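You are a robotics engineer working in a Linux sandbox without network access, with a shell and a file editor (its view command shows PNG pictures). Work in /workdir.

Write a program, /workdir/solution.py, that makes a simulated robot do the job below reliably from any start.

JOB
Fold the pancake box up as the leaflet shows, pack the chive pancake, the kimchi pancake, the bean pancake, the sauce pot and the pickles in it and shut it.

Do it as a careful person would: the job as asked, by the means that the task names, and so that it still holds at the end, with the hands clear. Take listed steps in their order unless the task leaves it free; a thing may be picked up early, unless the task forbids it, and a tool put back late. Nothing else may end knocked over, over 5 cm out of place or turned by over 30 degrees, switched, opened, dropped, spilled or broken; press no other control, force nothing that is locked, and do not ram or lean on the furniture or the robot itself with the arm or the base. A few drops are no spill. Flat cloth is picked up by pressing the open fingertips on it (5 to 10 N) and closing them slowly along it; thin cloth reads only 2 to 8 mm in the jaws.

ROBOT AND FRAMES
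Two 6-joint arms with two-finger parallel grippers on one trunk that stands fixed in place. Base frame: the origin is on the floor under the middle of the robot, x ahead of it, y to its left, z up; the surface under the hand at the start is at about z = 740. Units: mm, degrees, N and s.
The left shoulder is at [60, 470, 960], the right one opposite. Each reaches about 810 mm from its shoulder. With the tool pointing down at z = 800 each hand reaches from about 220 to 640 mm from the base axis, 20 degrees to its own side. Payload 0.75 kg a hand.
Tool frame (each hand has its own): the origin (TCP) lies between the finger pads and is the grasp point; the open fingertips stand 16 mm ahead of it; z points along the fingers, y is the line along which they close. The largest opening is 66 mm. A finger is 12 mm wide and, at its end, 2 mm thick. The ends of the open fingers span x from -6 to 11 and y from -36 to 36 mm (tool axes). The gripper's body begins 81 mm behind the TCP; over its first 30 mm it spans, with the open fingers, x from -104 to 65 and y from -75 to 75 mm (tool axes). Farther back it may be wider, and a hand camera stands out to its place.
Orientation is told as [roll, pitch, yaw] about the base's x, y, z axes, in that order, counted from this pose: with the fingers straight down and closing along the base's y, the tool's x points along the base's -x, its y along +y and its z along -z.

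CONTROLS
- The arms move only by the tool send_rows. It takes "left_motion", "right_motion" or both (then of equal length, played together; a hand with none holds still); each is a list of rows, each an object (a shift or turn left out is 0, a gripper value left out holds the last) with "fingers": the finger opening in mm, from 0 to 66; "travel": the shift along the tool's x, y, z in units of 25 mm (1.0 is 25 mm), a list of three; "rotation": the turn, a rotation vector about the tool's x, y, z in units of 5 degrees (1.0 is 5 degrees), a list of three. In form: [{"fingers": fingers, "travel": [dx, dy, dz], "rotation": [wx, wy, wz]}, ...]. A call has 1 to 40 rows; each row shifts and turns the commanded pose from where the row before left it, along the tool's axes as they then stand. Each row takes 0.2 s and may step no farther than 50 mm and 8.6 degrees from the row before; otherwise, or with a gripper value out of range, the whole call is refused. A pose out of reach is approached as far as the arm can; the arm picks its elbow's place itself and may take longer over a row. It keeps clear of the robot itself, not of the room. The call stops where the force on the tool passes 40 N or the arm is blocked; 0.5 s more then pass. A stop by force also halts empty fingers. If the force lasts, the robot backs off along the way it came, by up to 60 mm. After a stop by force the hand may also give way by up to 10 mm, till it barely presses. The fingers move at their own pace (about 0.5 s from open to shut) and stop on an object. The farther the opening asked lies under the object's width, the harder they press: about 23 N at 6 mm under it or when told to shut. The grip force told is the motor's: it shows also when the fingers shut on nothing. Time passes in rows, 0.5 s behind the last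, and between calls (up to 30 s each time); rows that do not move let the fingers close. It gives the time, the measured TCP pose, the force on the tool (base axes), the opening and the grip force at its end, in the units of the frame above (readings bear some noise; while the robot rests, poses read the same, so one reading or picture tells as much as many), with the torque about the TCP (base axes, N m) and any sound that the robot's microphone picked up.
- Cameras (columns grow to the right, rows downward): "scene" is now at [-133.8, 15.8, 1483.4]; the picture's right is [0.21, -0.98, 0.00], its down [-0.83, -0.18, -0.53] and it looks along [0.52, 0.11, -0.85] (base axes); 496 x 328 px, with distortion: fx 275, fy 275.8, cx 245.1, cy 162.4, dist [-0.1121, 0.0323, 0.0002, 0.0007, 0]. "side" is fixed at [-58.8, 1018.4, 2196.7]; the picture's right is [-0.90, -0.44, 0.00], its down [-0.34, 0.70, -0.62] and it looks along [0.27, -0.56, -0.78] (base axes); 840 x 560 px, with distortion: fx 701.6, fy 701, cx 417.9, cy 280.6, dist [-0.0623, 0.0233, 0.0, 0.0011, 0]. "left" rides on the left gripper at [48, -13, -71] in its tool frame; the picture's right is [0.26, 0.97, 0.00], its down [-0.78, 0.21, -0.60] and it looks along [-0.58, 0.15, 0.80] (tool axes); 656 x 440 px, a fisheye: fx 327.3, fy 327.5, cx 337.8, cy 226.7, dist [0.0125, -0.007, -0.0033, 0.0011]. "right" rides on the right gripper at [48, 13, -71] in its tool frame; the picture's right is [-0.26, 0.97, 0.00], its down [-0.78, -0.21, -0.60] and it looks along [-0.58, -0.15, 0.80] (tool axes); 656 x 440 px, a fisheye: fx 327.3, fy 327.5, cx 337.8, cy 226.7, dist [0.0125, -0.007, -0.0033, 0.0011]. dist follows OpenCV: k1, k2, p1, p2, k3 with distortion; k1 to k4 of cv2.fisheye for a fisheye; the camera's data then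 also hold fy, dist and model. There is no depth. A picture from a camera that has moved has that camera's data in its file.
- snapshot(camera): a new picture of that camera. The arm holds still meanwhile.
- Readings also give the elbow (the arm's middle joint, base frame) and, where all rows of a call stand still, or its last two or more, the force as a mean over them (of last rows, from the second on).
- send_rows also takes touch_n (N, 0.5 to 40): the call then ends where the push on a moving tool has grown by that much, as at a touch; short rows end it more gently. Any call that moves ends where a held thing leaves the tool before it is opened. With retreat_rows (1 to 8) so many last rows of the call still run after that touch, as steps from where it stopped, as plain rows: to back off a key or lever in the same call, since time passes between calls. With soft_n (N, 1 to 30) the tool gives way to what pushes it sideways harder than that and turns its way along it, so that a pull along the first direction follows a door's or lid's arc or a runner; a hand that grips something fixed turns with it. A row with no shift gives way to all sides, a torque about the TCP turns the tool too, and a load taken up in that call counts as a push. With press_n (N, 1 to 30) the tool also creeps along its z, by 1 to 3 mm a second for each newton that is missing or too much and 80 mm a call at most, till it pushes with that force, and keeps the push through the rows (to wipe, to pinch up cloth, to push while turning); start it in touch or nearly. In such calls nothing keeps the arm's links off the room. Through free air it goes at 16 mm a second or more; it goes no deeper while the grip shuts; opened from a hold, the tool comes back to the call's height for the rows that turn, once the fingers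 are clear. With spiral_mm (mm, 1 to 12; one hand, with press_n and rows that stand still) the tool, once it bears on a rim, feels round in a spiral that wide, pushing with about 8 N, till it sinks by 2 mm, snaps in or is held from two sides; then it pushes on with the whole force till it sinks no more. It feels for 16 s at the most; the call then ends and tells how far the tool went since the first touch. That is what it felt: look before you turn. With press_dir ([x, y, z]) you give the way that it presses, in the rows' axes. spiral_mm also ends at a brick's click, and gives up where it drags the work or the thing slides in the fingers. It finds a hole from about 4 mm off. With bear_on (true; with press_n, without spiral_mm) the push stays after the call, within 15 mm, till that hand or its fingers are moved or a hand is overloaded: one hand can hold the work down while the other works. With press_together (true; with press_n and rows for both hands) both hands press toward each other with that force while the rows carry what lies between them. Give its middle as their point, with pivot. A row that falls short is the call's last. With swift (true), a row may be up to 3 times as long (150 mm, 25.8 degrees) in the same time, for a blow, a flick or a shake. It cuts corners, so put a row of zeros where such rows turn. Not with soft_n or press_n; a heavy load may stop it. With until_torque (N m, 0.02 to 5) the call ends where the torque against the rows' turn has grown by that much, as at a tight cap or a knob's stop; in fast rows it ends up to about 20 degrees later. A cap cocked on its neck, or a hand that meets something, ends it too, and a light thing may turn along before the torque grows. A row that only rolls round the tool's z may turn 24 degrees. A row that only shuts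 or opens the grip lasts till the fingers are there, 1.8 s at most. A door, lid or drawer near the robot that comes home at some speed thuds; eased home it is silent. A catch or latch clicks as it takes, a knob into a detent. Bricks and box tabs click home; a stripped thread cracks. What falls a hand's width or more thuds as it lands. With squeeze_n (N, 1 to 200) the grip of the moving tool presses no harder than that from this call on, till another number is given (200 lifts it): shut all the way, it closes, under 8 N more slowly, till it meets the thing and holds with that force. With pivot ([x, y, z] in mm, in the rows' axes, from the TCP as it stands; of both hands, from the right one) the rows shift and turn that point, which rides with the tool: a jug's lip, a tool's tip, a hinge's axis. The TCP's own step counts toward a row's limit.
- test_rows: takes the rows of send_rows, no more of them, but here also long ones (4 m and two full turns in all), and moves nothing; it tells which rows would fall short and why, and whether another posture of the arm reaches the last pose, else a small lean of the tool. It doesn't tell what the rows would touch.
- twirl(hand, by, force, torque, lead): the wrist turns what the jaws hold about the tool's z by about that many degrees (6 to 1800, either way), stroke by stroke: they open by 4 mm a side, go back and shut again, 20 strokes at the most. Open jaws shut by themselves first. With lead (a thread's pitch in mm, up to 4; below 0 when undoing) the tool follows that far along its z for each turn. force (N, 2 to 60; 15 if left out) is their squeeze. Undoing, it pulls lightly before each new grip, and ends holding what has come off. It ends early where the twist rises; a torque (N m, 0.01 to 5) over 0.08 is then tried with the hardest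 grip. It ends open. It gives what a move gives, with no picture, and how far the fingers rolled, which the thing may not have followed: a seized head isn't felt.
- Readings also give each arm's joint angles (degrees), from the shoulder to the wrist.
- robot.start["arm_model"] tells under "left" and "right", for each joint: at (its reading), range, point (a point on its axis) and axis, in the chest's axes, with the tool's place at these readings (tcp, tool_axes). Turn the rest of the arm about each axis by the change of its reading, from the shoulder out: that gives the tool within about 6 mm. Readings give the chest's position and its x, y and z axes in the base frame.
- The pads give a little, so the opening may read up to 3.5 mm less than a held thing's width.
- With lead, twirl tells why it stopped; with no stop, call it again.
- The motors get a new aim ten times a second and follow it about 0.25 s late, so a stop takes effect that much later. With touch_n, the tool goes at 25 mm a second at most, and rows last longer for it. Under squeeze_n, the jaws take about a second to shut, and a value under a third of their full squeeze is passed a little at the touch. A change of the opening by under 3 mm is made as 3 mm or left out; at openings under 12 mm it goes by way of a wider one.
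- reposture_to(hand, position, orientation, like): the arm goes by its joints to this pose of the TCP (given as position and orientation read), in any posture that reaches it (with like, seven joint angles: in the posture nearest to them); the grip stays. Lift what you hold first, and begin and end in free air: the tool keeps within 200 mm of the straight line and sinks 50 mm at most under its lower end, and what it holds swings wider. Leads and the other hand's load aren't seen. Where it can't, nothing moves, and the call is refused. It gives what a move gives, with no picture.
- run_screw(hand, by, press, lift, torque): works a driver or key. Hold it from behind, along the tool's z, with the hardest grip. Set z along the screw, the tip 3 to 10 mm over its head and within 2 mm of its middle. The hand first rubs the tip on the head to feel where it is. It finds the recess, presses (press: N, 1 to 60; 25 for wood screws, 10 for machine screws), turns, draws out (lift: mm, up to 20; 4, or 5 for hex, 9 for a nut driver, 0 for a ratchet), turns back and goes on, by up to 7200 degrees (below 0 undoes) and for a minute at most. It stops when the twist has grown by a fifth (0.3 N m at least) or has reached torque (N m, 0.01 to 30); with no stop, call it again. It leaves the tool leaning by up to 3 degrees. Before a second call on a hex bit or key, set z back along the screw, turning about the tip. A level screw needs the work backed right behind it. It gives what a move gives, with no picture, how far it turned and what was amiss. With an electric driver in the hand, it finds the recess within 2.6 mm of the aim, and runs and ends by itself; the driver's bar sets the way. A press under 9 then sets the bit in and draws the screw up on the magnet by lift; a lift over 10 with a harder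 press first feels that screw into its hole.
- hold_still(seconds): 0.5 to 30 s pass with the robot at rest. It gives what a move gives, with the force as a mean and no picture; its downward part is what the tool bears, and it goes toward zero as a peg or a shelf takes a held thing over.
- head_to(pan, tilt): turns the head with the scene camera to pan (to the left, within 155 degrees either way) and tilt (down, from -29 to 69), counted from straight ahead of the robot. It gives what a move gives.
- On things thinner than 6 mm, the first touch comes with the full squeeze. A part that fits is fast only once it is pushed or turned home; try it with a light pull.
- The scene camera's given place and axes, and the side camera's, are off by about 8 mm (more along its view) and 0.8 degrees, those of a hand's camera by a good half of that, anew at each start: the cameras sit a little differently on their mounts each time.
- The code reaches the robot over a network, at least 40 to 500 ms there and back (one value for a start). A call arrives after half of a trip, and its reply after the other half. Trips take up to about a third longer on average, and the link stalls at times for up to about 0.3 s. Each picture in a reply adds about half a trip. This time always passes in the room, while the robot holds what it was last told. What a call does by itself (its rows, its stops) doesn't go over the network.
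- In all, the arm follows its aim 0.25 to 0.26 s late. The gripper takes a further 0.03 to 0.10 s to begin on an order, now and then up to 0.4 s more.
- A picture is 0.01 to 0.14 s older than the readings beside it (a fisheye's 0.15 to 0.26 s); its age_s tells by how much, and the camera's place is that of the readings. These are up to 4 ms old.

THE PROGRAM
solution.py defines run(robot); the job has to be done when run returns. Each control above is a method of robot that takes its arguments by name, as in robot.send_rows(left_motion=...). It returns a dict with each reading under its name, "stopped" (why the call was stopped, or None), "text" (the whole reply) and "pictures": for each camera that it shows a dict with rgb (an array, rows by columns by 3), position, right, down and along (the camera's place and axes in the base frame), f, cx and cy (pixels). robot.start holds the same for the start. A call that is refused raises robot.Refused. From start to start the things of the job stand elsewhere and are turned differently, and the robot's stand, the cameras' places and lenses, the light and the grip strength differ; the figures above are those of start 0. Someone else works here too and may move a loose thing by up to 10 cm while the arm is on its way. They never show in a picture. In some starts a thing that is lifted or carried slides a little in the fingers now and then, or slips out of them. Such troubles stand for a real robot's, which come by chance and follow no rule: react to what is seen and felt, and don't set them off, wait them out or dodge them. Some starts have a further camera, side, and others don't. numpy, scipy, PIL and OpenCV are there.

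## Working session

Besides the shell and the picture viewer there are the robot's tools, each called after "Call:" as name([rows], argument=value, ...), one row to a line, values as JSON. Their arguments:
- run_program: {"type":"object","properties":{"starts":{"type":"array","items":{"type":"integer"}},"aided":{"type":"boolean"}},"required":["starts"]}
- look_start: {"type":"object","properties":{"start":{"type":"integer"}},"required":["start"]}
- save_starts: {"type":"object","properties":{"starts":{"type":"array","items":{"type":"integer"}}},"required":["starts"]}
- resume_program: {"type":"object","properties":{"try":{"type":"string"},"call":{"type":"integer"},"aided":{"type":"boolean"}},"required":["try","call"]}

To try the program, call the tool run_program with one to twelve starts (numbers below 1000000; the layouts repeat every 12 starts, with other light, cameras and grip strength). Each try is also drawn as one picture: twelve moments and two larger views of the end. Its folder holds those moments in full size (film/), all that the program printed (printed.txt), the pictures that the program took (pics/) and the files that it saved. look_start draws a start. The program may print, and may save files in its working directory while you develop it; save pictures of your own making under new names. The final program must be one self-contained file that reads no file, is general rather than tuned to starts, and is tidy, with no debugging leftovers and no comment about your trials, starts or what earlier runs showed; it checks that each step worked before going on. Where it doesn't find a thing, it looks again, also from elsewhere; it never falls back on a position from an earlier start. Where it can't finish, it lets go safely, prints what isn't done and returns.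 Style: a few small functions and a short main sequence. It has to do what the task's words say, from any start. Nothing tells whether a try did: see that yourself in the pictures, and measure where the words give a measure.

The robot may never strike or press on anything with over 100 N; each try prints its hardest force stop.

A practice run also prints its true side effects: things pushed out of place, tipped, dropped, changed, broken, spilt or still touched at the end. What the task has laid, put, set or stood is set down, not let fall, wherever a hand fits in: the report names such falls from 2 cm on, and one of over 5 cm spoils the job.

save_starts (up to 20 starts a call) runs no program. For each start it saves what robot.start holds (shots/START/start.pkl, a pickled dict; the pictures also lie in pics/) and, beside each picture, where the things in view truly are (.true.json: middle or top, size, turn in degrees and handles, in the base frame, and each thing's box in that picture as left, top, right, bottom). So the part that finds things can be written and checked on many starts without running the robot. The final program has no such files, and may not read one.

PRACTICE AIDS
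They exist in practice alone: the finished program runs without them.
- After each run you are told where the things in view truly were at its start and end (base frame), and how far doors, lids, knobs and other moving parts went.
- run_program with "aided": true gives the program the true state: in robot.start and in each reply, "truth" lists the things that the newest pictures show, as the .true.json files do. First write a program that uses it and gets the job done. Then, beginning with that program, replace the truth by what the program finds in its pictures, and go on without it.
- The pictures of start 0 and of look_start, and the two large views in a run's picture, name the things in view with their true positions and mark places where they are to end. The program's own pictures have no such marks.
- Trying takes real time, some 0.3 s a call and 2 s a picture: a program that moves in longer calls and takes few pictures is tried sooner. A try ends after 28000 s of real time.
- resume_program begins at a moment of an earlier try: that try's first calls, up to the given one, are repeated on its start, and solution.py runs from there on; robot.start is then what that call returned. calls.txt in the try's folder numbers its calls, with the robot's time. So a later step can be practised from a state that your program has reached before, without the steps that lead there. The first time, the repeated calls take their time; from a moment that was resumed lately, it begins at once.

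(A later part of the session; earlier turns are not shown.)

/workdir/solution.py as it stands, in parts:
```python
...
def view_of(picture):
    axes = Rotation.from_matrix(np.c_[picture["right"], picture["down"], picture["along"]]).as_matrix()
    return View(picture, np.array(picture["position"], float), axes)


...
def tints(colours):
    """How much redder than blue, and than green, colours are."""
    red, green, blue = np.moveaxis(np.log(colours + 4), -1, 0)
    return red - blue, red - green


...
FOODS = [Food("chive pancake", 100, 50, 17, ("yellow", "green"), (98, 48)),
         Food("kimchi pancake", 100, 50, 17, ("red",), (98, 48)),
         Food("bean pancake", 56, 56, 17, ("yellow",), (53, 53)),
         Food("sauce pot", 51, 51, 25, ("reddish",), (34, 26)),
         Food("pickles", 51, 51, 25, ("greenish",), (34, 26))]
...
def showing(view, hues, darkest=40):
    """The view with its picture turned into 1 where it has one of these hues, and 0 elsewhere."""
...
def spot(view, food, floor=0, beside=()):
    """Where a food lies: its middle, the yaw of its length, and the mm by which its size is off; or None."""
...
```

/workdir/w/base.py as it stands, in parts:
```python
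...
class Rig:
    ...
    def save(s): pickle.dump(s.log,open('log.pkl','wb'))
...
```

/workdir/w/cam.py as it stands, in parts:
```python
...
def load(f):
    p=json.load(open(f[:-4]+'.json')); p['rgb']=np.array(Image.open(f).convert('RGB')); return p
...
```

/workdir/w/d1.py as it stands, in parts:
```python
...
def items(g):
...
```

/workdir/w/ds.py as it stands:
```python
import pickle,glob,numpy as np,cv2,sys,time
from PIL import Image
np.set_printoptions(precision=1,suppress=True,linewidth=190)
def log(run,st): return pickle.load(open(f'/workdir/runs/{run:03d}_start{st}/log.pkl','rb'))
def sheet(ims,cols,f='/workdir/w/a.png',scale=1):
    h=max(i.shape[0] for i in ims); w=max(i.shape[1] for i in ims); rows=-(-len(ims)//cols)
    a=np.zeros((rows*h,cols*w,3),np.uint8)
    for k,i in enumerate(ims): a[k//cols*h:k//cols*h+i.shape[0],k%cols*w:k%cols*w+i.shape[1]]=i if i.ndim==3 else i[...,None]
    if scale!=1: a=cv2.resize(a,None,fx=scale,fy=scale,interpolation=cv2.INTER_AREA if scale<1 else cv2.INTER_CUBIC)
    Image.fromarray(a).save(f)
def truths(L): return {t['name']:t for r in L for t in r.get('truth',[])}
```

```bash
cd /workdir/w; cat fold.py
```

```text
# ---------------------------------------------------------------- holding and moving the box

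def heel(axes):
    """How far a slanted fingertip's lower corner lies under its middle."""
    return 5 * abs(axes[2, 0])


def hold(rig, arm, x, y, tilt, z=4, force=18):
    """Pin the box to the table with shut fingertips."""
    axes = rig.tilted(arm, *tilt)
    spot = pose([x, y, z + heel(axes)], axes)
    rig.approach(arm, spot.moved(10 * Z))
    rig.go(arm, spot, spot.pushing(-force * Z), step=5)


def work(rig, arm, *poses, step=3, wait=1):
    """Move one hand while the other, which holds the box, leans against its push."""
    holder, plan = rig.other(arm), rig.line(arm, poses, step)
    against = [(holder.aim, holder.gap, holder.push * Z - 0.6 * push * [1, 1, 0]) for _, _, push in plan]
    rig.play({arm: plan, holder: against}, wait)


def insist(rig, arm, most, seconds):
    """Push harder, up to `most` newtons, till the fingers are where they should be; then let the crease set."""
    for _ in range(4):
        aim = rig.aimed(arm)
        way = unit(aim.push)
        lag = (aim.at - rig.reached(arm).at) @ way
        give = unit(arm.push) @ arm.compliance() @ unit(arm.push)
        if lag < 1 or aim.push @ way > most - 0.05:
            break
        work(rig, arm, aim.pushing(aim.push + min(lag / give, most / 4, most - aim.push @ way) * way))
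    rig.call("hold_still", seconds=seconds)


def on_the_way(frame, x, share):
    """The box's frame when it has made this share of the way to lie square, x in front of the robot."""
    return frame.moved(share * np.array([x - frame.origin[0], -frame.origin[1], -atan(*frame.axes[1::-1, 0])]))


def place(rig, x):
    """Drag the box, under a fingertip of each hand, till it lies square, x in front of the robot."""
    spots = {rig.front: pose([0, -45, 3.5], rig.tilted(rig.front, -8, 15, 0)),
             rig.back: pose([20, 270, 3], rig.tilted(rig.back, 0, 0, 0))}
    for _ in range(8):
        start, goal = rig.frame, on_the_way(rig.frame, x, 1)
        shift, turn = np.linalg.norm(goal.origin - start.origin), acos(start.axes[0, 0])
        rig.say(f'place {shift:.0f} {turn:.1f}')  #DEV
        if shift < 9 and turn < 2:
            return
        if turn > 45:
            break
        rig.travel({arm: spot.above(15) for arm, spot in spots.items()})
        rig.play({arm: rig.line(arm, [spot, spot.pushing(-13 * Z)], 4) for arm, spot in spots.items()})
        plans = {arm: [] for arm in spots}
        for share in np.linspace(0, 1, int(shift / 6 + turn) + 3):
            rig.frame = on_the_way(start, x, share)
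            for arm, spot in spots.items():
                friction = 6.5 * unit(goal.world(spot.at) - start.world(spot.at))
                plans[arm].append((arm.inverse(*rig.frame.world_pose(spot), arm.aim), 0, friction - 13 * Z))
        rig.play(plans, 3)
        rig.say('drag', rig.back); rig.say('drag', rig.front)  #DEV
        watch(rig, *rig.arms)
        look(rig)
    raise Trouble("the box does not slide to where both hands reach it")


# ---------------------------------------------------------------- folding

def pinned(rig, holder, pin):
    """Have a hand pin the box, and see that the box has not moved before it got there."""
    tries = 0
    while not holder.push.any():
        if (tries := tries + 1) > 4:
            raise Trouble("the box cannot be held down")
        pin(rig)
        meant = rig.aimed(holder).at
        look(rig)
        if np.linalg.norm(rig.aimed(holder).at - meant) > 5:
            watch(rig, holder)


def crease(rig, arm, name, least, pin, bend):
    """Pin the box and bend a crease, a little farther each time, till it stays at `least` degrees or more."""
    for extra in (0, 4, 7, 9, 10):
        with rig.trying():
            pinned(rig, rig.other(arm), pin)
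            bend(extra)
        watch(rig, *[hand for hand in rig.arms if hand is arm or not hand.push.any()])
        look(rig, name)
        if rig.angles[name] >= least - extra / 3:
            return
    raise Trouble(f"the box's {name} does not stay folded")


def pry(rig, arm, hinge, out, length, axes, lift, push, heights):
    """Press an open finger on a flat panel's edge and lift it by friction, so that a fingertip then fits under it."""
    def finger(reach, z, slope, inward=0, upward=0):
        return pose(hinge + reach * out + (z + heel(axes)) * Z, lean(out, slope) @ axes, 66, out, upward * Z - inward * out)
    r = length - 1
    rig.approach(arm, finger(r + 7, 10, 10))
    for top in heights:
        work(rig, arm, finger(r + 6, 0, 10, 0, -3), finger(r, 0, 10, 0.4 * push, -3), finger(r, 0, 12, push, -2), step=2)
        rig.say('in', arm)  #DEV
        work(rig, arm, *[finger(r * cos(a), r * sin(a), 12 + a / 3, push, lift * min(a / 18, 1) - push * sin(a))
                         for a in np.linspace(0, top, 7)[1:]], step=5, wait=3)
        rig.say('lift', arm)  #DEV
        work(rig, arm, finger(r * cos(0.7 * top), r * sin(0.7 * top), 12 + top / 4.5, 0.6 * push),
             *[finger(reach, r * sin(top / 3), 12 + top / 4.5) for reach in (r, r + 7)], step=5)


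def on_edge(hinge, out, length, axes, angle, force, hug):
    """An open finger under a panel's edge at this angle, pushing it on with `force` and toward its crease with `hug`."""
    along, onward = cos(angle) * out + sin(angle) * Z, cos(angle) * Z - sin(angle) * out
    edge, steep = hinge + 1.5 * Z + length * along - 1.5 * onward, max(angle, 62)
    tip = edge - min(np.interp(angle, [25, 70], [8, 13]), edge[2]) * (cos(steep) * out + sin(steep) * Z)
    return pose(tip + heel(axes) * Z, axes, np.interp(angle, [20, 90], [60, 30]), out,
                force * onward - np.interp(angle, [30, 70], [min(hug, 3 * force), 0]) * along)


ENDS = {"far": 1, "near": -1}
SIDE_TILTS = {"near": ((0, 20, 90), (0, 36, 65)), "far": ((0, 38, 90), (0, 36, 105))}


def on_side(rig, end, angle, force):
    out = ENDS[end] * X
    axes = lean(out, np.interp(angle, [50, 110], [22, 8])) @ rig.tilted(rig.back, *SIDE_TILTS[end][0])
    return on_edge(101.5 * out + 50 * Y, out, 48.2, axes, angle, force, 6)


def fold_side(rig, end):
    """Raise a side and bend it far over, so that it springs back to upright."""
    arm, name, out = rig.back, end + " side", ENDS[end] * X

    def pin(_):
        place(rig, {"near": 460, "far": 362}[end])
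        hold(rig, rig.front, 35 * ENDS[end], 0, SIDE_TILTS[end][1])

    def lift_edge(extra):
        pry(rig, arm, 101.5 * out + 22 * Y, out, 48.2, rig.tilted(arm, *SIDE_TILTS[end][0]), 7, 16 + extra / 4, (36,))
        rig.angles[name] = 9

    def bend(extra):
        if rig.angles.get(name, 0) < 7:
            crease(rig, arm, name, 7, pin, lift_edge)
        first, most = max(8, rig.angles[name] - 15), 153 + extra * (rig.angles[name] > 60)
        rig.approach(arm, on_side(rig, end, first, 0).moved(8 * out))
        work(rig, arm, on_side(rig, end, first, 0),
             *[on_side(rig, end, a, np.interp(a, [first - 4, first + 25, 135, 150], [0, 6.5, 6.5, 9]))
               for a in np.linspace(first + 2, most, 15)], step=6)
        rig.say('arc', arm)  #DEV
        if rig.reached(arm).at[2] > rig.aimed(arm).at[2] - 8:
            insist(rig, arm, 15 + extra / 2, 5)
            rig.say('held', arm)  #DEV
            rig.angles.update({name: 88, end + " front ear": -22, end + " back ear": -22})
        work(rig, arm, *[on_side(rig, end, a, max(0, a - 88) / 8.6) for a in range(140, 69, -10)], step=6)
    watch(rig, *rig.arms)
    crease(rig, arm, name, 86, pin, bend)


EAR_TILTS = {"far": ((7, 28, 71), (-12, 20, 90)), "near": ((27, 15, 35), (15, 27, 98))}


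def propping(rig, holder, end, gap):
    """One fingertip on the floor of the box and, when wide open, the other finger's back against a side's upper edge."""
    out, axes = ENDS[end] * X, rig.tilted(holder, *EAR_TILTS[end][1])
    foot, across = np.array([0, 52 * rig.side(holder) - 6, 4 + heel(axes)]), axes[:, 1] * np.sign(axes[:, 1] @ out)
    tip, back = foot + 68 * across, 0.41 * across - axes[:, 2]
    touch = tip + back * (49.7 - tip[2]) / back[2]
    return pose(foot + (103.5 - touch @ out) * out, axes, gap, -out)


def on_ear(rig, arm, end, angle, force):
    """Shut fingers behind an ear's upper edge when the ear stands at this angle."""
    out, way, axes = ENDS[end] * X, rig.side(arm) * Y, rig.tilted(arm, *EAR_TILTS[end][0])
    up, inward = sin(86) * Z + cos(86) * out, cos(86) * Z - sin(86) * out
    along, onward = cos(angle) * way + sin(angle) * inward, cos(angle) * inward - sin(angle) * way
    shaft = 18 * axes[:, 2] / (axes[:, 2] @ up)
    edge = 101.5 * out + 93.3 * way + 1.5 * Z + 46 * up + (np.interp(angle, [0, 60], [42, 36]) + shaft @ along / 2) * along
    return pose(edge - max(9, 4 - shaft @ onward) * onward - shaft, axes, push=force * onward)


def fold_ear(rig, arm, end):
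    """Turn an ear far in, so that it springs back to square, while the other hand props its side."""
    name, most, least = (end + " back ear", 160, 90) if arm is rig.back else (end + " front ear", 143, 80)
    holder = rig.other(arm)

    def bend(extra):
        first = 45 if rig.angles.get(name, 0) > 60 else -55
        rig.go(holder, propping(rig, holder, end, 66).pushing(-14 * Z), step=3)
        rig.travel({arm: on_ear(rig, arm, end, first, 0)}, 75)
        work(rig, arm, *[on_ear(rig, arm, end, a, np.interp(a, [-20, 10], [0, 1.6]))
                         for a in np.linspace(first + 10, most + extra, 15)], step=9)
        insist(rig, arm, 4, 3)
        rig.say('held', arm)  #DEV
        work(rig, arm, *[on_ear(rig, arm, end, a, max(0, a - 85) / 38) for a in np.linspace(135, 70, 6)], step=9)
        rig.go(holder, propping(rig, holder, end, 40).pushing(-14 * Z), step=3)
        rig.say('unprop', holder)  #DEV
        rig.angles[name] = least + 5

    def pin(_):
        place(rig, 395)
        loose = propping(rig, holder, end, 40)
        rig.approach(holder, loose.moved(10 * Z))
        rig.go(holder, loose, loose.pushing(-14 * Z), step=3)
    watch(rig, *rig.arms)
    crease(rig, arm, name, least, pin, bend)


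AT_FRONT = lean(-X, 10) @ DOWN


def on_front(angle, force):
    axes = lean(-Y, np.interp(angle, [50, 95], [22, 0])) @ AT_FRONT
    return on_edge(-96.5 * Y, -Y, 100.5, axes, angle, force, 3)


def pin_for_front(rig):
    place(rig, 395)
    hold(rig, rig.back, 13, 38, (8, 27, 68))


def raise_front(rig):
    """Bend the front wall up against the ears."""
    arm = rig.front

    def bend(extra):
        pry(rig, arm, -96.5 * Y, -Y, 100.5, DOWN, 3.3, 9 + extra / 4, (9, 32))
        work(rig, arm, on_front(4, 0).moved(-8 * Y))
        work(rig, arm, on_front(4, 0), on_front(4, 1),
             *[on_front(a, np.interp(a, [5, 35], [1, 3.3])) for a in np.linspace(10, 95, 12)], step=8, wait=8)
        rig.say('up', arm)  #DEV
        work(rig, arm, *[on_front(a, np.interp(a, [50, 95], [0, 3.3])) for a in np.linspace(90, 35, 6)], step=8)
        rig.angles["front"] = 47
    watch(rig, *rig.arms)
    crease(rig, arm, "front", 38, pin_for_front, bend)


def rolling(front, curl):
    """A fingertip on the inner wall, at this angle of the front wall and this sum of the two creases above it."""
    a = front + curl - 90
    tip = folded("inner", np.array([0, -184.5, -1]), {"front": front, "top": curl / 2, "inner": curl / 2})
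    return pose(tip - np.interp(a, [0, 20, 90], [1.5, 5, 0]) * Y, lean(-Y, np.interp(a, [-30, 5], [25, 0])) @ AT_FRONT,
                np.interp(a, [-50, 5, 20, 70, 110, 140], [0, 30, 30, 56, 56, 42]), Y,
                np.interp(a, [-45, 0, 80, 110, 160], [0, 3, 7, 7, 0]) * rot(X, -a) @ Y)


TAP_TILTS = {"far": (3, 34, 110), "near": (27, 14, 21)}


def tap_side(rig, end):
    """Nudge a side, which the prop has eased outward, upright again."""
    arm, sign, axes = rig.front, ENDS[end], rig.tilted(rig.front, *TAP_TILTS[end])
    shaft = 15 * axes[:, 2] / axes[2, 2]
    touch = pose([sign * (103 + max(8 - sign * shaft[0], 4)), -70 - shaft[1], 34], axes)
    rig.travel({arm: touch.moved(26 * sign * X)})
    work(rig, arm, touch.pushing(-2 * sign * X))
    rig.say('tap', arm)  #DEV
    work(rig, arm, touch.moved(22 * sign * X))


def seat_tabs(rig):
    """Pinch the double wall at its foot, ease the grip while pushing down, then press on the wall's top."""
    arm, axes = rig.front, AT_FRONT
    for _ in range(3):
        work(rig, arm, pose([0, -85, 7], axes, 28, push=-8 * Z))
        insist(rig, arm, 20, 0.5)
        rig.say('down', arm)  #DEV
        work(rig, arm, pose([0, -93.3, 7], axes, 8), pose([0, -93.3, 7], axes), step=2, wait=5)
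        rig.say('shut', arm)  #DEV
        if arm.opening < 12:
            break
    pinched = arm.opening < 12
    for squeeze_n in (12, 6, 3):
        rig.go(arm, pose([0, -93.3, 3], axes, push=-16 * Z), step=2, wait=3, squeeze_n=squeeze_n)
        rig.say(f'ease {arm.grip:.1f}', arm)  #DEV
    rig.go(arm, pose([0, -93.3, 8], axes, 24), wait=5)
    rig.go(arm, pose([0, -93.3, 70], axes, 24), squeeze_n=200)
    if pinched:
        ridge = pose([0, -90, 53], rig.tilted(arm, 0, 0, -74))
        rig.approach(arm, ridge.moved(10 * Z), 70)
        rig.go(arm, ridge, ridge.pushing(-26 * Z), step=3, wait=3)
        rig.say('press', arm)  #DEV


def lock_front(rig):
    """Roll the inner wall over the ears and press its tabs in, till they are heard to click."""
    arm, clicks = rig.front, rig.clicks
    straight = [(front, 0) for front in np.linspace(42, 90, 6)] + [(90, curl) for curl in range(30, 141, 10)]
    curled = [(48, 50), (48, 75), (48, 100), (64, 100), (80, 100), (95, 100), (95, 115), (92, 130), (90, 140)]

    def bend(_):
        astride = pose([0, -85, 20], AT_FRONT, 28, push=-5 * Z)
        if rig.angles["front"] < 80:
            for end in ENDS:
                tap_side(rig, end)
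            path = [rolling(*angles) for angles in (curled if "inner" in rig.angles else straight)]
            rig.approach(arm, path[0].moved(-25 * Y, push=0 * Z))
            work(rig, arm, *path, astride, step=5)
            rig.say('over', arm)  #DEV
        else:
            rig.approach(arm, pose([0, -90, 20], AT_FRONT, 36))
        rig.angles = dict.fromkeys([*rig.angles, "top", "inner"], 89.5)
        seat_tabs(rig)
    for _ in range(4):
        crease(rig, arm, "front", 83, pin_for_front, bend)
        if rig.clicks > clicks:
            return
    raise Trouble("the tabs of the front wall do not click home")


def pin_for_lid(rig):
    hold(rig, rig.front, 0, 0, (0, 25, 90))


def raise_back(rig):
    """Bend the back wall up by the far end of the lid."""
    arm = rig.back

    def hook(a):
        return pose([0, 96.5 + 247.5 * cos(a), 2 + 247.5 * sin(a)], lean(Y, np.interp(a, [40, 95], [48, 36])) @ DOWN, 66, Y)

    def bend(extra):
        pry(rig, arm, 96.5 * Y, Y, 271.5, DOWN, 1.2, 7 + extra / 3, (36,))
        work(rig, arm, hook(1).moved(30 * Y), hook(1), step=8)
        work(rig, arm, *map(hook, np.linspace(3, 103, 14)), step=14, wait=15)
        rig.say('up', arm)  #DEV
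        work(rig, arm, *map(hook, np.linspace(95, 38, 8)), step=14)
        rig.go(arm, rig.aimed(arm).backed(50))
        rig.angles.update(back=33, lid=12)
    watch(rig, *rig.arms)
    place(rig, 395)
    crease(rig, arm, "back", 20, pin_for_lid, bend)


def jaws(rig, name, along, swing, roll, spot, gap, sink=0):
    """Jaws that reach round a rim of the lid, at a spot (outward, upward) from the crease of the panel there."""
    _, out, crease_at, _ = PANELS[name]
    axis = np.cross(out, Z)
    y = rot(axis, roll) @ Z
    z = rot(y, swing) @ rot(axis, roll) @ -out
    at = (crease_at + spot[0]) * out + along * abs(axis) + (1.5 + spot[1]) * Z
    at, *ends = folded("lid", at + [0 * Z, np.cross(z, y), -y, z], {**rig.angles, "back": rig.angles["back"] - sink})
    return pose(at, (ends - at).T, gap)


def twist(rig, name, along, swing, most, sink=0):
    """Take a wing or the flap between the fingers and turn it about its crease."""
    arm = rig.back

    def grip(a, gap=0):
        spot = (27 - sink / 2) * np.array([cos(a), sin(a)])
        return jaws(rig, name, along, swing, a, spot, gap, np.interp(a, [55, most], [0, sink]))
    rig.travel({arm: grip(0, 60).backed(50)}, 265)
    rig.go(arm, grip(0, 60))
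    rig.settle(arm)
    rig.go(arm, grip(0), wait=4)
    rig.say('grip', arm)  #DEV
    if arm.opening > 1:
        rig.go(arm, *map(grip, np.linspace(0, most, 8)), wait=5)
        rig.say('twist', arm)  #DEV
        rig.go(arm, *map(grip, np.linspace(most, most - 56, 4)))
        rig.angles[name] = 0.52 * most
    loose = rig.aimed(arm).moved(0, gap=24)
    rig.go(arm, loose, wait=3)
    rig.go(arm, loose.backed(45))


def squeeze(rig, name, most):
    """Press a half-folded wing nearly flat on the lid, with one finger behind the lid."""
    arm, sign = rig.back, ENDS[name.split()[0]]

    def grip(a, more):
        tip, edge = np.array([-23, -1.5]), 40 * np.array([cos(a), sin(a)])
        roll = atan(*(edge - tip))
        spot = (tip + edge) / 2 + np.clip(roll / 8, -3, 3) * np.array([cos(roll), -sin(roll)])
        return jaws(rig, name, 293, sign * (90 - 0.37 * roll), -roll, spot, np.linalg.norm(edge - tip) + more)
    wide = jaws(rig, name, 293, sign * 87, -10, (-3, 20), 66)
    rig.travel({arm: wide.backed(85)}, 250)
    rig.go(arm, wide)
    rig.settle(arm)
    rig.go(arm, grip(73, -2).moved(0, gap=66), grip(73, -2), wait=3)
    rig.say('touch', arm)  #DEV
    rig.go(arm, *[grip(a, np.interp(a, [73, 150], [-2, -5])) for a in np.linspace(73, most, 9)], step=4, wait=25)
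    rig.say('squeeze', arm)  #DEV
    loose = grip(118, 0).moved(0, gap=66)
    rig.go(arm, grip(135, -2), grip(118, 0), loose, step=4, wait=3)
    rig.go(arm, loose.backed(85))
    rig.angles[name] = 94


def fold_wing(rig, end):
    name = end + " wing"
    crease(rig, rig.back, name, 55, pin_for_lid, lambda extra: twist(rig, name, 292, 68 * ENDS[end], 130))
    crease(rig, rig.back, name, 84, pin_for_lid, lambda extra: squeeze(rig, name, 151 + extra))


def fold_flap(rig):
    crease(rig, rig.back, "flap", 50, pin_for_lid, lambda extra: twist(rig, "flap", -30, 20, 115 + extra, 20))


def fold_box(rig):
    for end in ("near", "far"):
        fold_side(rig, end)
    for arm in (rig.back, rig.front):
        for end in ENDS:
            fold_ear(rig, arm, end)
    raise_front(rig)
    lock_front(rig)
    raise_back(rig)
    for end in ENDS:
        fold_wing(rig, end)
    fold_flap(rig)
```

```bash
cd /workdir; ls runs/062_start166/pics | tail -24; ls runs/062_start166/pics | wc -l
```

```text
603_right.json
603_right.png
607_left.json
607_left.png
608_right.json
608_right.png
612_left.json
612_left.png
613_right.json
613_right.png
617_left.json
617_left.png
618_right.json
618_right.png
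621_left.json
621_left.png
622_right.json
622_right.png
624_left.json
624_left.png
626_right.json
626_right.png
628_right.json
628_right.png
224
```

View /workdir/runs/062_start166/film.png

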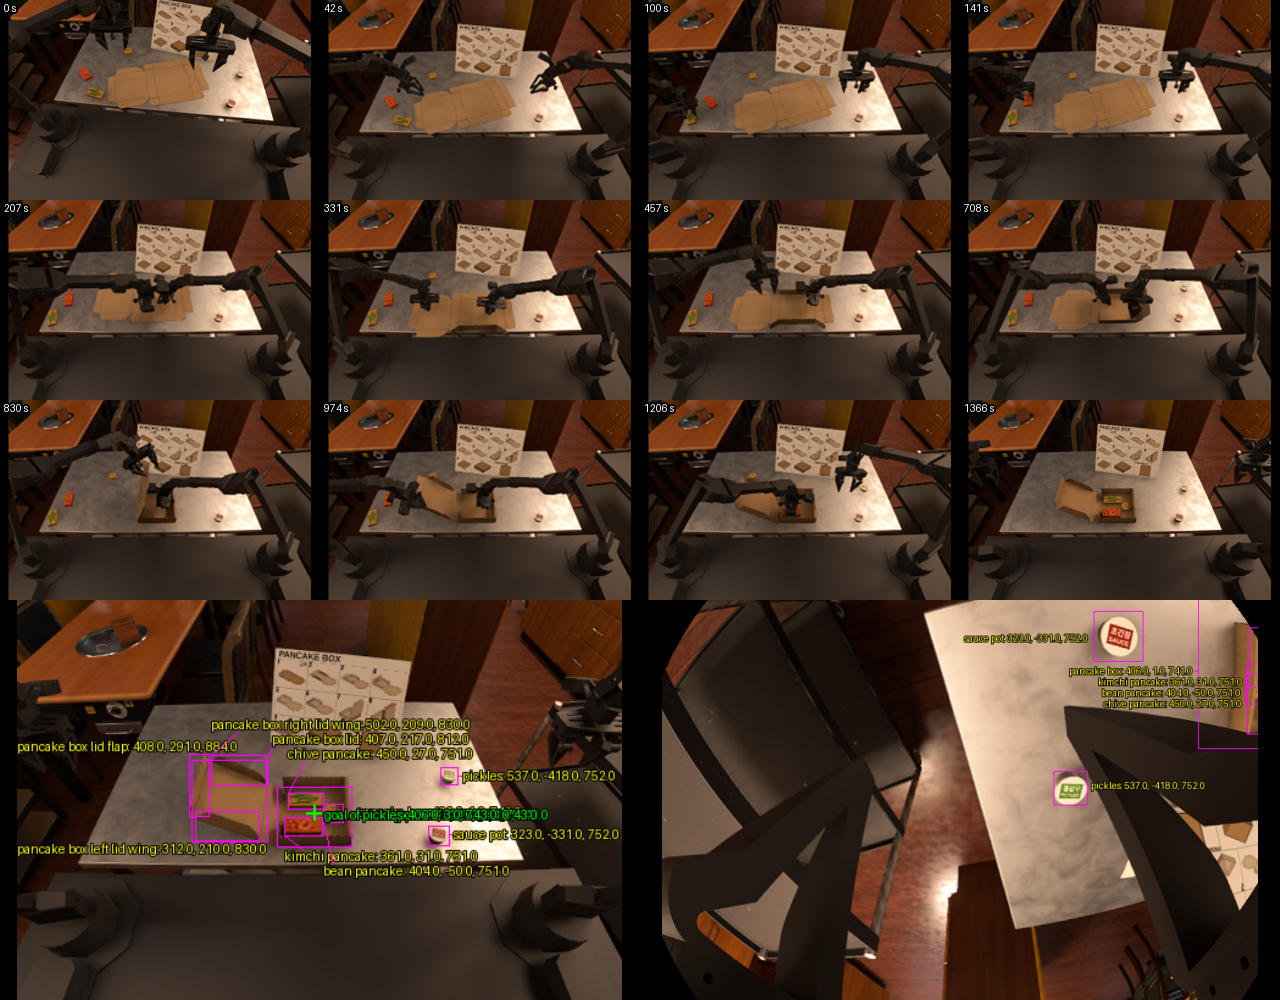

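```bash
cd /workdir; sed -n 505,551p runs/062_start166/calls.txt | tr '\n' ';'; ls runs/062_start166/pics | grep png | tail -32 | tr '\n' ' '; cat runs/062_start166/pics/628_right.json; sed -n '/^FOODS/,$p' w/see.py; grep -n "class Food" -A22 w/see.py
```

```text
505 1240.3 s send_rows;506 1244.0 s send_rows;507 1245.6 s send_rows;508 1245.8 s snapshot;509 1249.8 s send_rows;510 1255.2 s send_rows;511 1257.9 s send_rows;512 1258.0 s snapshot;513 1259.2 s send_rows;514 1260.2 s send_rows;515 1261.3 s send_rows;516 1263.4 s send_rows;517 1265.3 s send_rows;518 1267.1 s send_rows;519 1269.4 s send_rows;520 1270.7 s send_rows;521 1273.8 s send_rows;522 1273.9 s snapshot;523 1276.2 s send_rows;524 1280.2 s send_rows;525 1280.3 s snapshot;526 1280.5 s snapshot;527 1283.7 s send_rows;528 1284.8 s send_rows;529 1285.0 s snapshot;530 1285.2 s snapshot;531 1286.9 s send_rows;532 1290.0 s send_rows;533 1291.0 s send_rows;534 1291.2 s snapshot;535 1291.4 s snapshot;536 1293.2 s send_rows;537 1296.7 s send_rows;538 1297.7 s send_rows;539 1297.9 s snapshot;540 1298.1 s snapshot;541 1299.8 s send_rows;542 1303.2 s send_rows;543 1304.2 s send_rows;544 1304.4 s snapshot;545 1304.6 s snapshot;546 1306.3 s send_rows;547 1311.3 s send_rows;548 1312.3 s send_rows;549 1312.5 s snapshot;550 1312.7 s snapshot;551 1314.4 s send_rows;527_left.png 531_left.png 535_left.png 546_left.png 550_left.png 551_right.png 555_left.png 561_left.png 565_left.png 569_left.png 580_left.png 583_left.png 584_right.png 587_left.png 588_right.png 592_left.png 593_right.png 597_left.png 598_right.png 602_left.png 603_right.png 607_left.png 608_right.png 612_left.png 613_right.png 617_left.png 618_right.png 621_left.png 622_right.png 624_left.png 626_right.png 628_right.png {"position": [260.3, -44.8, 1015.5], "right":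 [0.1727, 0.9835, 0.0533], "down": [0.6423, -0.1535, 0.7509], "along": [0.7467, -0.0955, -0.6582], "f": 327.3, "cx": 337.8, "cy": 226.7, "fy": 327.5, "dist": [0.0125, -0.007, -0.0033, 0.0011], "model": "fisheye", "age_s": 0.207}FOODS = [Food("chive pancake", 100, 50, 17, ("yellow", "green"), (98, 48)),
         Food("kimchi pancake", 100, 50, 17, ("red",), (98, 48)),
         Food("bean pancake", 56, 56, 17, ("yellow",), (53, 53)),
         Food("sauce pot", 51, 51, 25, ("reddish",), (34, 26)),
         Food("pickles", 51, 51, 25, ("greenish",), (34, 26))]
FINE_PLAN = np.stack(np.meshgrid(np.arange(190, 850.0), np.arange(-720, 720.0), TABLE), -1)[:, :, 0]


def showing(view, hues, darkest=40):
    """The view with its picture turned into 1 where it has one of these hues, and 0 elsewhere."""
    colours = cv2.GaussianBlur(view.picture["rgb"].astype(np.float32), (0, 0), 0.7)
    tint = np.dstack(tints(colours))
    greys = tint[(tint[..., 0] < 0.66) & (abs(colours[..., 0] - 160) < 85)]
    warm, ruddy = np.moveaxis(tint - np.median([*greys[::50], (0.37, 0.18)], 0), -1, 0)
    nearest = np.argmin([(warm - a) ** 2 + (ruddy - b) ** 2 for a, b in HUES.values()], 0)
    kinds = {hue: nearest == index for index, hue in enumerate(HUES)}
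    kinds.update(reddish=ruddy > 0.45 * warm + 0.06, greenish=(ruddy < 0.2 * warm - 0.08) & (warm > -0.05))
    marks = np.any([kinds[hue] for hue in hues], 0) & (colours.max(-1) > darkest)
    return View({**view.picture, "rgb": marks}, view.origin, view.axes)


def table_top(view):
    """Points that lie well within the table's edges."""
    bare = np.uint8(showing(view, ("grey",), 70).colours(view.pixels(PLAN)) * (abs(PLAN[..., 0] - 440) < 200) > 0.5)
    bare = cv2.morphologyEx(cv2.medianBlur(bare, 5), cv2.MORPH_OPEN, np.ones((23, 23)), borderValue=0)
    cv2.fillConvexPoly(bare, cv2.convexHull(cv2.findNonZero(bare)), 1)
    return PLAN[cv2.erode(bare, np.ones((25, 25))) > 0]


def spot(view, food, floor=0, beside=()):
    """Where a food lies: its middle, the yaw of its length, and the mm by which its size is off; or None."""
    top, marked = view.pixels(FINE_PLAN + (floor + food.height) * Z), showing(view, food.hues)
    patch = marked.colours(top) > 0.5
    if food.patch[0] > food.length - 10:
        patch &= marked.colours(view.pixels(FINE_PLAN + (floor + 4) * Z)) > 0.5
    patch = np.uint8(patch)
    for other, middle, yaw in beside:
        corners = cv2.boxPoints((tuple((middle - FINE_PLAN[0, 0])[:2]), (other.length + 4, other.width + 4), float(yaw)))
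        cv2.fillConvexPoly(patch, np.int32(corners + 0.5), 0)
    patch = cv2.morphologyEx(patch, cv2.MORPH_CLOSE, np.ones((9, 9)))
    plain, found = showing(view, ("grey", "brown"), 65).colours(top), []
    for contour in cv2.findContours(patch, cv2.RETR_EXTERNAL, cv2.CHAIN_APPROX_NONE)[0]:
        (x, y), (a, b), yaw = cv2.minAreaRect(contour)
        off = abs(np.array([max(a, b), min(a, b)]) - food.patch)
        if (off < 0.22 * np.array(food.patch)).all() and cv2.contourArea(contour) > 0.68 * a * b:
            ring = np.int32(contour[:, 0] + 5 * unit(contour[:, 0] - (x, y)))
            if plain.take(ring @ [1, patch.shape[1]], mode="clip").mean() > 0.5:
                found.append((FINE_PLAN[0, 0] + (x, y, floor), yaw + 90 * (b > a), off.max()))
    return min(found, key=lambda place: place[2], default=None)


def share_seen(view, food, middle, yaw):
    """The share of a food's top that has the food's hues, if it lies at this place."""
    along, across = 0.45 * food.length - 0.45 * food.width + 0.33 * food.patch[1], 0.33 * food.patch[1]
    top = [(a, b, food.height) for a in np.linspace(-along, along, 15) for b in np.linspace(-across, across, 15)]
    return showing(view, food.hues).colours(view.pixels(middle + top @ rot(Z, yaw).T)[None]).mean()
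203:class Food:
204-    """A thing to pack: its size, and the hues and size of the patch that it shows from above."""
205-    name: str
206-    length: float
207-    width: float
208-    height: float
209-    hues: tuple
210-    patch: tuple
211-
212-
213-FOODS = [Food("chive pancake", 100, 50, 17, ("yellow", "green"), (98, 48)),
214-         Food("kimchi pancake", 100, 50, 17, ("red",), (98, 48)),
215-         Food("bean pancake", 56, 56, 17, ("yellow",), (53, 53)),
216-         Food("sauce pot", 51, 51, 25, ("reddish",), (34, 26)),
217-         Food("pickles", 51, 51, 25, ("greenish",), (34, 26))]
218-FINE_PLAN = np.stack(np.meshgrid(np.arange(190, 850.0), np.arange(-720, 720.0), TABLE), -1)[:, :, 0]
219-
220-
221-def showing(view, hues, darkest=40):
222-    """The view with its picture turned into 1 where it has one of these hues, and 0 elsewhere."""
223-    colours = cv2.GaussianBlur(view.picture["rgb"].astype(np.float32), (0, 0), 0.7)
224-    tint = np.dstack(tints(colours))
225-    greys = tint[(tint[..., 0] < 0.66) & (abs(colours[..., 0] - 160) < 85)]
```

```bash
cd /workdir; python3 -c "
from PIL import Image
p='runs/062_start166/pics/'
ims=[Image.open(p+n+'.png') for n in ['580_left','569_left','626_right','628_right']]
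W=Image.new('RGB',(1312,880))
for i,m in enumerate(ims): W.paste(m,((i%2)*656,(i//2)*440))
W.save('w/a.png')
"; for n in 621_left 622_right 624_left 626_right; do cut -c1-170 runs/062_start166/pics/$n.json; echo; done; sed -n 1,202p w/see.py
```

```text
{"position": [227.6, 563.9, 1048.1], "right": [-0.1605, 0.9871, 0.002], "down": [0.7898, 0.1273, 0.6001], "along": [0.5919, 0.0979, -0.8], "f": 327.3, "cx": 337.8, "cy": 

{"position": [227.7, -561.9, 1022.9], "right": [0.173, 0.9841, -0.0405], "down": [0.7865, -0.1133, 0.6071], "along": [0.5929, -0.1369, -0.7935], "f": 327.3, "cx": 337.8, 

{"position": [226.9, 209.7, 1048.8], "right": [-0.1622, 0.9867, -0.0121], "down": [0.7863, 0.1367, 0.6025], "along": [0.5961, 0.0882, -0.7981], "f": 327.3, "cx": 337.8, "

{"position": [225.5, -209.9, 1020.9], "right": [0.1741, 0.9847, 0.0039], "down": [0.7674, -0.1381, 0.6261], "along": [0.6171, -0.106, -0.7798], "f": 327.3, "cx": 337.8, "



# ---------------------------------------------------------------- pictures

@dataclass
class View:
    """A picture with its camera's place and axes."""
    picture: dict
    origin: np.ndarray
    axes: np.ndarray

    def moved(self, by):
        """Shifted along and turned about its own axes."""
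        return View(self.picture, self.origin + self.axes @ by[:3], self.axes @ rot(by[3:], 1))

    def pixels(self, points):
        p, k = self.picture, self.picture["dist"]
        x, y, z = np.moveaxis((points - self.origin) @ self.axes, -1, 0)
        radius = np.hypot(x, y) + 1e-9
        angle = np.arctan2(radius, z)
        if p["model"] == "fisheye":
            spread = angle * np.polyval([*k[::-1], 1], np.minimum(angle, 1.5) ** 2)
        else:
            slope = np.tan(np.minimum(angle, 1.2))
            spread = slope * np.polyval([k[4], k[1], k[0], 1], slope ** 2)
        return np.stack([p["cx"] + p["f"] * spread * x / radius, p["cy"] + p["fy"] * spread * y / radius], -1)

    def colours(self, pixels):
        """The colours at a grid of pixels; black outside the picture."""
        return cv2.remap(self.picture["rgb"].astype(np.float32), pixels.astype(np.float32), None, cv2.INTER_LINEAR)

    def across(self, edges):
        """Where edge points show, and which way is outward there."""
        at, along, out = (self.pixels(edges[:, 0] + 0.1 * way) for way in (0, edges[:, 1], edges[:, 2]))
        normals = unit(along - at)[:, ::-1] * [1, -1]
        return at, normals * np.sign(((out - at) * normals).sum(1))[:, None]


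def view_of(picture):
    axes = Rotation.from_matrix(np.c_[picture["right"], picture["down"], picture["along"]]).as_matrix()
    return View(picture, np.array(picture["position"], float), axes)


def brown_ends(inside, drop, outside):
    """How sharply brown, yellow or orange gives way to the grey of the table, whatever shadow lies on it."""
    tint = outside[..., 0] / (outside[..., 2] + 1)
    plain = (inside[..., 0] > 1.22 * tint * inside[..., 2]) & (inside[..., 0] > 50) & (outside[..., 2] > 40) & (tint < 2)
    return plain * (drop[..., 0] - tint * drop[..., 2]) / (inside[..., 0] + 1)


def black_ends(inside, drop, outside):
    """How sharply a black finger gives way to something light."""
    return (inside[..., 0] < 70) * (outside[..., 0] > 85) * drop[..., 0] / -200


@dataclass
class Shape:
    """Edge points (each a place, a way along and a way out), and the convex solids (normals, levels) they bound."""
    edges: np.ndarray
    solids: list
    contrast: object = brown_ends

    def placed(self, origin, axes):
        return Shape(self.edges @ axes.T + np.outer(X, origin),
                     [(normals @ axes.T, levels + normals @ axes.T @ origin) for normals, levels in self.solids],
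                     self.contrast)

    def within(self, frame):
        return self.placed(frame.origin, frame.axes)

    def depth(self, origin, rays):
        """How far each ray gets before it meets the shape."""
        depth = np.full(len(rays), np.inf)
        for normals, levels in self.solids:
            rates = rays @ normals.T + 1e-12
            meets = (levels - normals @ origin) / rates
            enters, leaves = np.where(rates < 0, meets, 0).max(1), np.where(rates > 0, meets, np.inf).min(1)
            depth = np.where(enters < leaves, np.minimum(depth, enters), depth)
        return depth

    def outline(self, view):
        """Which edge points lie on the outline in this view."""
        rays = unit(self.edges[:, 0] - view.origin)
        aside = unit(np.cross(rays, self.edges[:, 1]))
        aside *= np.sign((aside * self.edges[:, 2]).sum(1))[:, None] / view.picture["f"]
        return np.flatnonzero(np.all([np.isinf(self.depth(view.origin, rays + k * aside)) for k in (0.05, 3, 7)], 0))


def joined(shapes):
    return Shape(np.vstack([s.edges for s in shapes]), [solid for s in shapes for solid in s.solids])


def plate(outline, low, high):
    """A convex outline given thickness."""
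    corners = np.c_[outline, np.zeros(len(outline))]
    edges, normals, levels = [], [Z, -Z], [high, -low]
    for a, b in zip(corners, np.roll(corners, -1, 0)):
        out = unit(np.cross(b - a, Z))
        out *= np.sign(out @ (a - corners.mean(0)))
        normals.append(out)
        levels.append(out @ a)
        for at in np.linspace(a, b, 2 * int(np.linalg.norm(b - a) / 7) + 1)[1::2]:
            edges += [(at + high * Z, unit(b - a), out + Z), (at + low * Z, unit(b - a), out - Z)]
    return Shape(np.array(edges), [(np.array(normals), np.array(levels))])


PLATES = {name: plate(panel[3], 0, 3) for name, panel in PANELS.items()}


def card(angles, names=PANELS):
    """Panels of the box, in its frame, with the creases at these angles."""
    shapes = []
    for name in names:
        origin, *ends = folded(name, np.array([0 * Z, X, Y, Z]), angles)
        shapes.append(PLATES[name].placed(origin, (ends - origin).T))
    return joined(shapes)


def finger_edges(gap):
    """The fingers' edges as their own camera sees them, in the tool's frame."""
    lines = (((-0.97, -0.08, 16.38), (-21.3, 5.2, -44), -X), ((-0.97, -0.08, 16.38), (11.5, -0.08, 16.38), Z),
             ((9.27, 0.32, 16.38), (21.6, 25.9, -44), (1, 0.3, 0.3)))
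    edges = np.array([(a + s * (b - a) + gap / 2 * Y, unit(b - a), out)
                      for a, b, out in np.array(lines) for s in np.linspace(0.1, 0.72, 10)])
    return Shape(np.vstack([edges, edges * [1, -1, 1]]), [], black_ends)


def sight(view, shape, reach):
    """Which of a shape's edge points are found within `reach` pixels, where, and the edges' normals there."""
    chosen = shape.outline(view)
    at, normals = view.across(shape.edges[chosen])
    if not len(chosen):
        return chosen, at, normals
    steps = np.arange(-reach - 5, reach + 5.1, 0.5)
    spots = at[:, None] + steps[:, None] * normals[:, None]
    colours = np.mean([view.colours(spots + k * normals[:, None, ::-1] * [1, -1]) for k in range(-2, 3)], 0)
    score = shape.contrast(colours[:, :-20], colours[:, 8:-12] - colours[:, 12:-8], colours[:, 20:])
    peak = score[:, 1:-1].argmax(1)
    before, top, after = (score[np.arange(len(peak)), peak + k] for k in range(3))
    offset = steps[peak + 11] + 0.25 * (after - before) / np.maximum(2 * top - before - after, 1e-6)
    good = (top > 0.05) & (top >= np.maximum(before, after)) & (np.minimum(before, after) > 0)
    return chosen[good], (at + offset[:, None] * normals)[good], normals[good]


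def fit(scene, spreads, reaches):
    """The values for which the (view, shape) pairs of scene(values) agree best, their doubts, and how many
    edge points agree in each pair."""
    spreads = np.array(spreads, float)
    values = 0 * spreads
    for reach in reaches:
        found = [sight(view, shape, reach) for view, shape in scene(values)]

        def misses(values):
            return [((view.pixels(shape.edges[chosen, 0]) - at) * normals).sum(1)
                    for (view, shape), (chosen, at, normals) in zip(scene(values), found)]
        miss = np.concatenate(misses(values))
        slopes = np.array([np.concatenate(misses(values + step)) - miss for step in np.diag(spreads) / 100]) * 100
        change = 0 * spreads
        for scale in np.geomspace(reach, reach / 6, 12):
            weights = 0.03 * scale ** 2 / (scale ** 2 + (miss + change @ slopes) ** 2) ** 2
            doubt = np.linalg.inv(slopes * weights @ slopes.T + np.eye(len(values)))
            change = -doubt @ (slopes * weights @ miss + values / spreads)
        values = values + change * spreads
    return values, spreads * np.sqrt(np.diag(doubt)), [int((abs(miss) < 1.5).sum()) for miss in misses(values)]


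GRID = 4.0
PLAN = np.stack(np.meshgrid(np.arange(-100, 1000, GRID), np.arange(-760, 760, GRID), TABLE, indexing="ij"), -1)[:, :, 0]


def tints(colours):
    """How much redder than blue, and than green, colours are."""
    red, green, blue = np.moveaxis(np.log(colours + 4), -1, 0)
    return red - blue, red - green


def search(view, parts, frames):
    """Slide the box over the table from each of these frames; the frame in which it covers the most brown."""
    colours = view.colours(view.pixels(PLAN))
    warm, ruddy = tints(colours)
    lit = (colours[..., 1] > 50) & (PLAN[..., 0] > 180) & (PLAN[..., 0] < 700) & (abs(PLAN[..., 1]) < 550)
    grey, brown = np.percentile(warm[lit], [40, 95])
    brownness = np.float32(lit * np.clip((warm - (grey + brown) / 2) / 0.1, -1, 1))
    best = -np.inf, None
    for frame in frames:
        covered = np.zeros(PLAN.shape[:2], np.float32)
        for part in parts:
            points = frame.world(part.edges[:, 0]) - view.origin
            shadow = view.origin + points * (TABLE - view.origin[2]) / points[:, 2:]
            cv2.fillConvexPoly(covered, cv2.convexHull(np.int32((shadow - PLAN[0, 0])[:, 1::-1] / GRID + 0.5)), 1)
        left, top, width, height = cv2.boundingRect(np.uint8(covered))
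        scores = cv2.matchTemplate(brownness, covered[top:top + height, left:left + width], cv2.TM_CCORR)
        row, column = np.unravel_index(scores.argmax(), scores.shape)
        if (score := scores.max() / covered.sum()) > best[0]:
            best = score, Frame(frame.origin + GRID * np.array([row - top, column - left, 0]), frame.axes[:, 1])
    return best


HUES = {"grey": (0, 0), "brown": (0.5, 0.18), "yellow": (1.04, 0.27), "red": (1.22, 0.78), "green": (0.34, -0.3)}


@dataclass(frozen=True)
```

View /workdir/w/a.png

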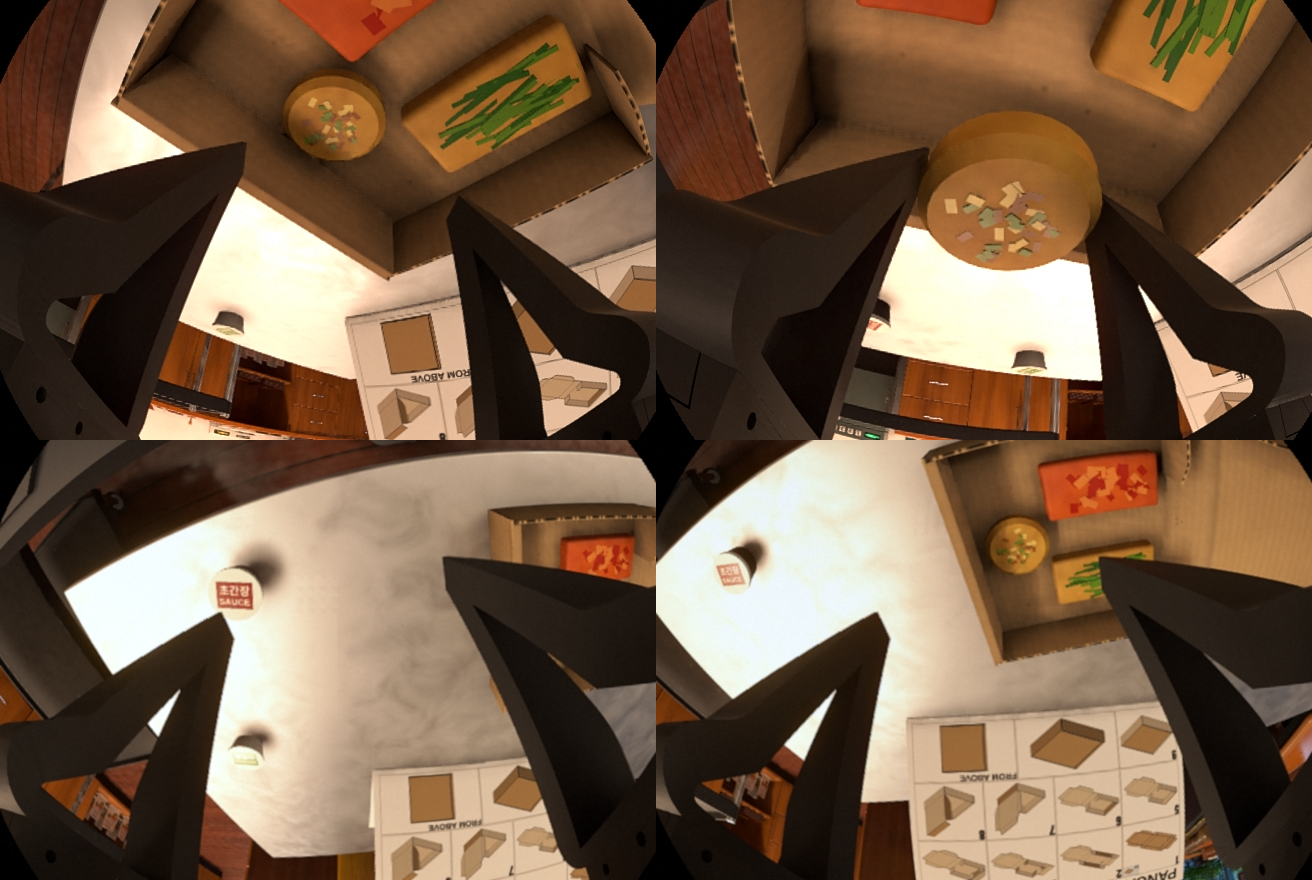

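```bash
cd /workdir/w; export OMP_NUM_THREADS=1; cat > pl.py <<'E'
import sys, json, numpy as np, cv2, importlib.util
from PIL import Image
def mod(path='/workdir/solution.py'):
    s=importlib.util.spec_from_file_location('S',path); m=importlib.util.module_from_spec(s); sys.modules['S']=m; s.loader.exec_module(m); return m
def pic(path):
    d=json.load(open(path+'.json')); d['rgb']=np.array(Image.open(path+'.png').convert('RGB')); d.setdefault('model','pinhole'); return d
E
cat > t30.py <<'E'
from pl import *
S=mod('bak60/final_v1.py')
p='/workdir/runs/062_start166/pics/'
W=Image.new('RGB',(1312,440))
for i,n in enumerate(['580_left','628_right']):
    v=S.view_of(pic(p+n))
    col=cv2.GaussianBlur(v.picture["rgb"].astype(np.float32), (0, 0), 0.7)
    tint=np.dstack(S.tints(col)); greys=tint[(tint[...,0]<.66)&(abs(col[...,0]-160)<85)]
    print(n,len(greys),np.median([*greys[::50],(.37,.18)],0), S.spot(v,S.FOODS[2],3))
    out=np.zeros((440,656,3),np.uint8)
    for h,c in dict(grey=(128,128,128),brown=(110,60,20),yellow=(255,255,0),red=(255,0,0),green=(0,255,0)).items():
        out[S.showing(v,(h,)).picture['rgb']]=c
    W.paste(Image.fromarray(out),(i*656,0))
    for q in ([(250,60),(390,60),(400,190),(335,85),(300,125),(200,100)] if i==0 else [(340,40),(450,190),(362,85),(550,100)]):
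        print(q,col[q[1],q[0]].round(),tint[q[1],q[0]].round(2))
W.save('a.png')
E
python3 t30.py; ls t*.py; cat l0.py
```

```text
580_left 40627 [0.39137101 0.20011234] None
(250, 60) [99. 66. 38.] [0.89 0.39]
(390, 60) [138.  92.  55.] [0.88 0.39]
(400, 190) [71. 46. 25.] [0.94 0.4 ]
(335, 85) [130.  76.  22.] [1.66 0.52]
(300, 125) [103.  61.  22.] [1.4 0.5]
(200, 100) [96. 61. 33.] [0.99 0.44]
628_right 121481 [0.29724026 0.13133335] (array([401.02703857, -33.66210938, 743.        ]), 117.89727020263672, np.float64(8.501239776611328))
(340, 40) [103.  70.  41.] [0.87 0.36]
(450, 190) [95. 62. 32.] [1.02 0.42]
(362, 85) [194. 130.  49.] [1.31 0.39]
(550, 100) [175. 126.  73.] [0.84 0.32]
t1.py
t10.py
t2.py
t20.py
t21.py
t22.py
t23.py
t24.py
t25.py
t26.py
t3.py
t30.py
t4.py
t5.py
t6.py
t7.py
t8.py
t9.py
tune.py
from ds import *
for f in('core','rig','box','see','eyes'): exec(compile(open(f+'.py').read(),f+'.py','exec'))
def big(v): return View(v[0] if v[0]['rgb'].ndim==3 else {**v[0],'rgb':cv2.imdecode(v[0]['rgb'],1)},*v[1:])
def views(run,st): return {k['n']:{**k,'view':big(k['view'])} for k in pickle.load(open(f'../runs/{run:03d}_start{st}/views.pkl','rb'))}
def looks(run,st):
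    K=pickle.load(open(f'../runs/{run:03d}_start{st}/looks.pkl','rb'))
    for k in K: k['views']=[big(v) for v in k['views']]; k['prior']=Frame(*k['prior']); k['frame']=Frame(*k['frame']) if 'frame' in k else k['prior']
    return {k['n']:k for k in K}
def crop(v,c,w=110,px=330):
    g=np.stack(np.meshgrid(*[np.linspace(-1,1,px)*w]*2),-1); return np.uint8(v.colours(v.pixels(c)-g))
```

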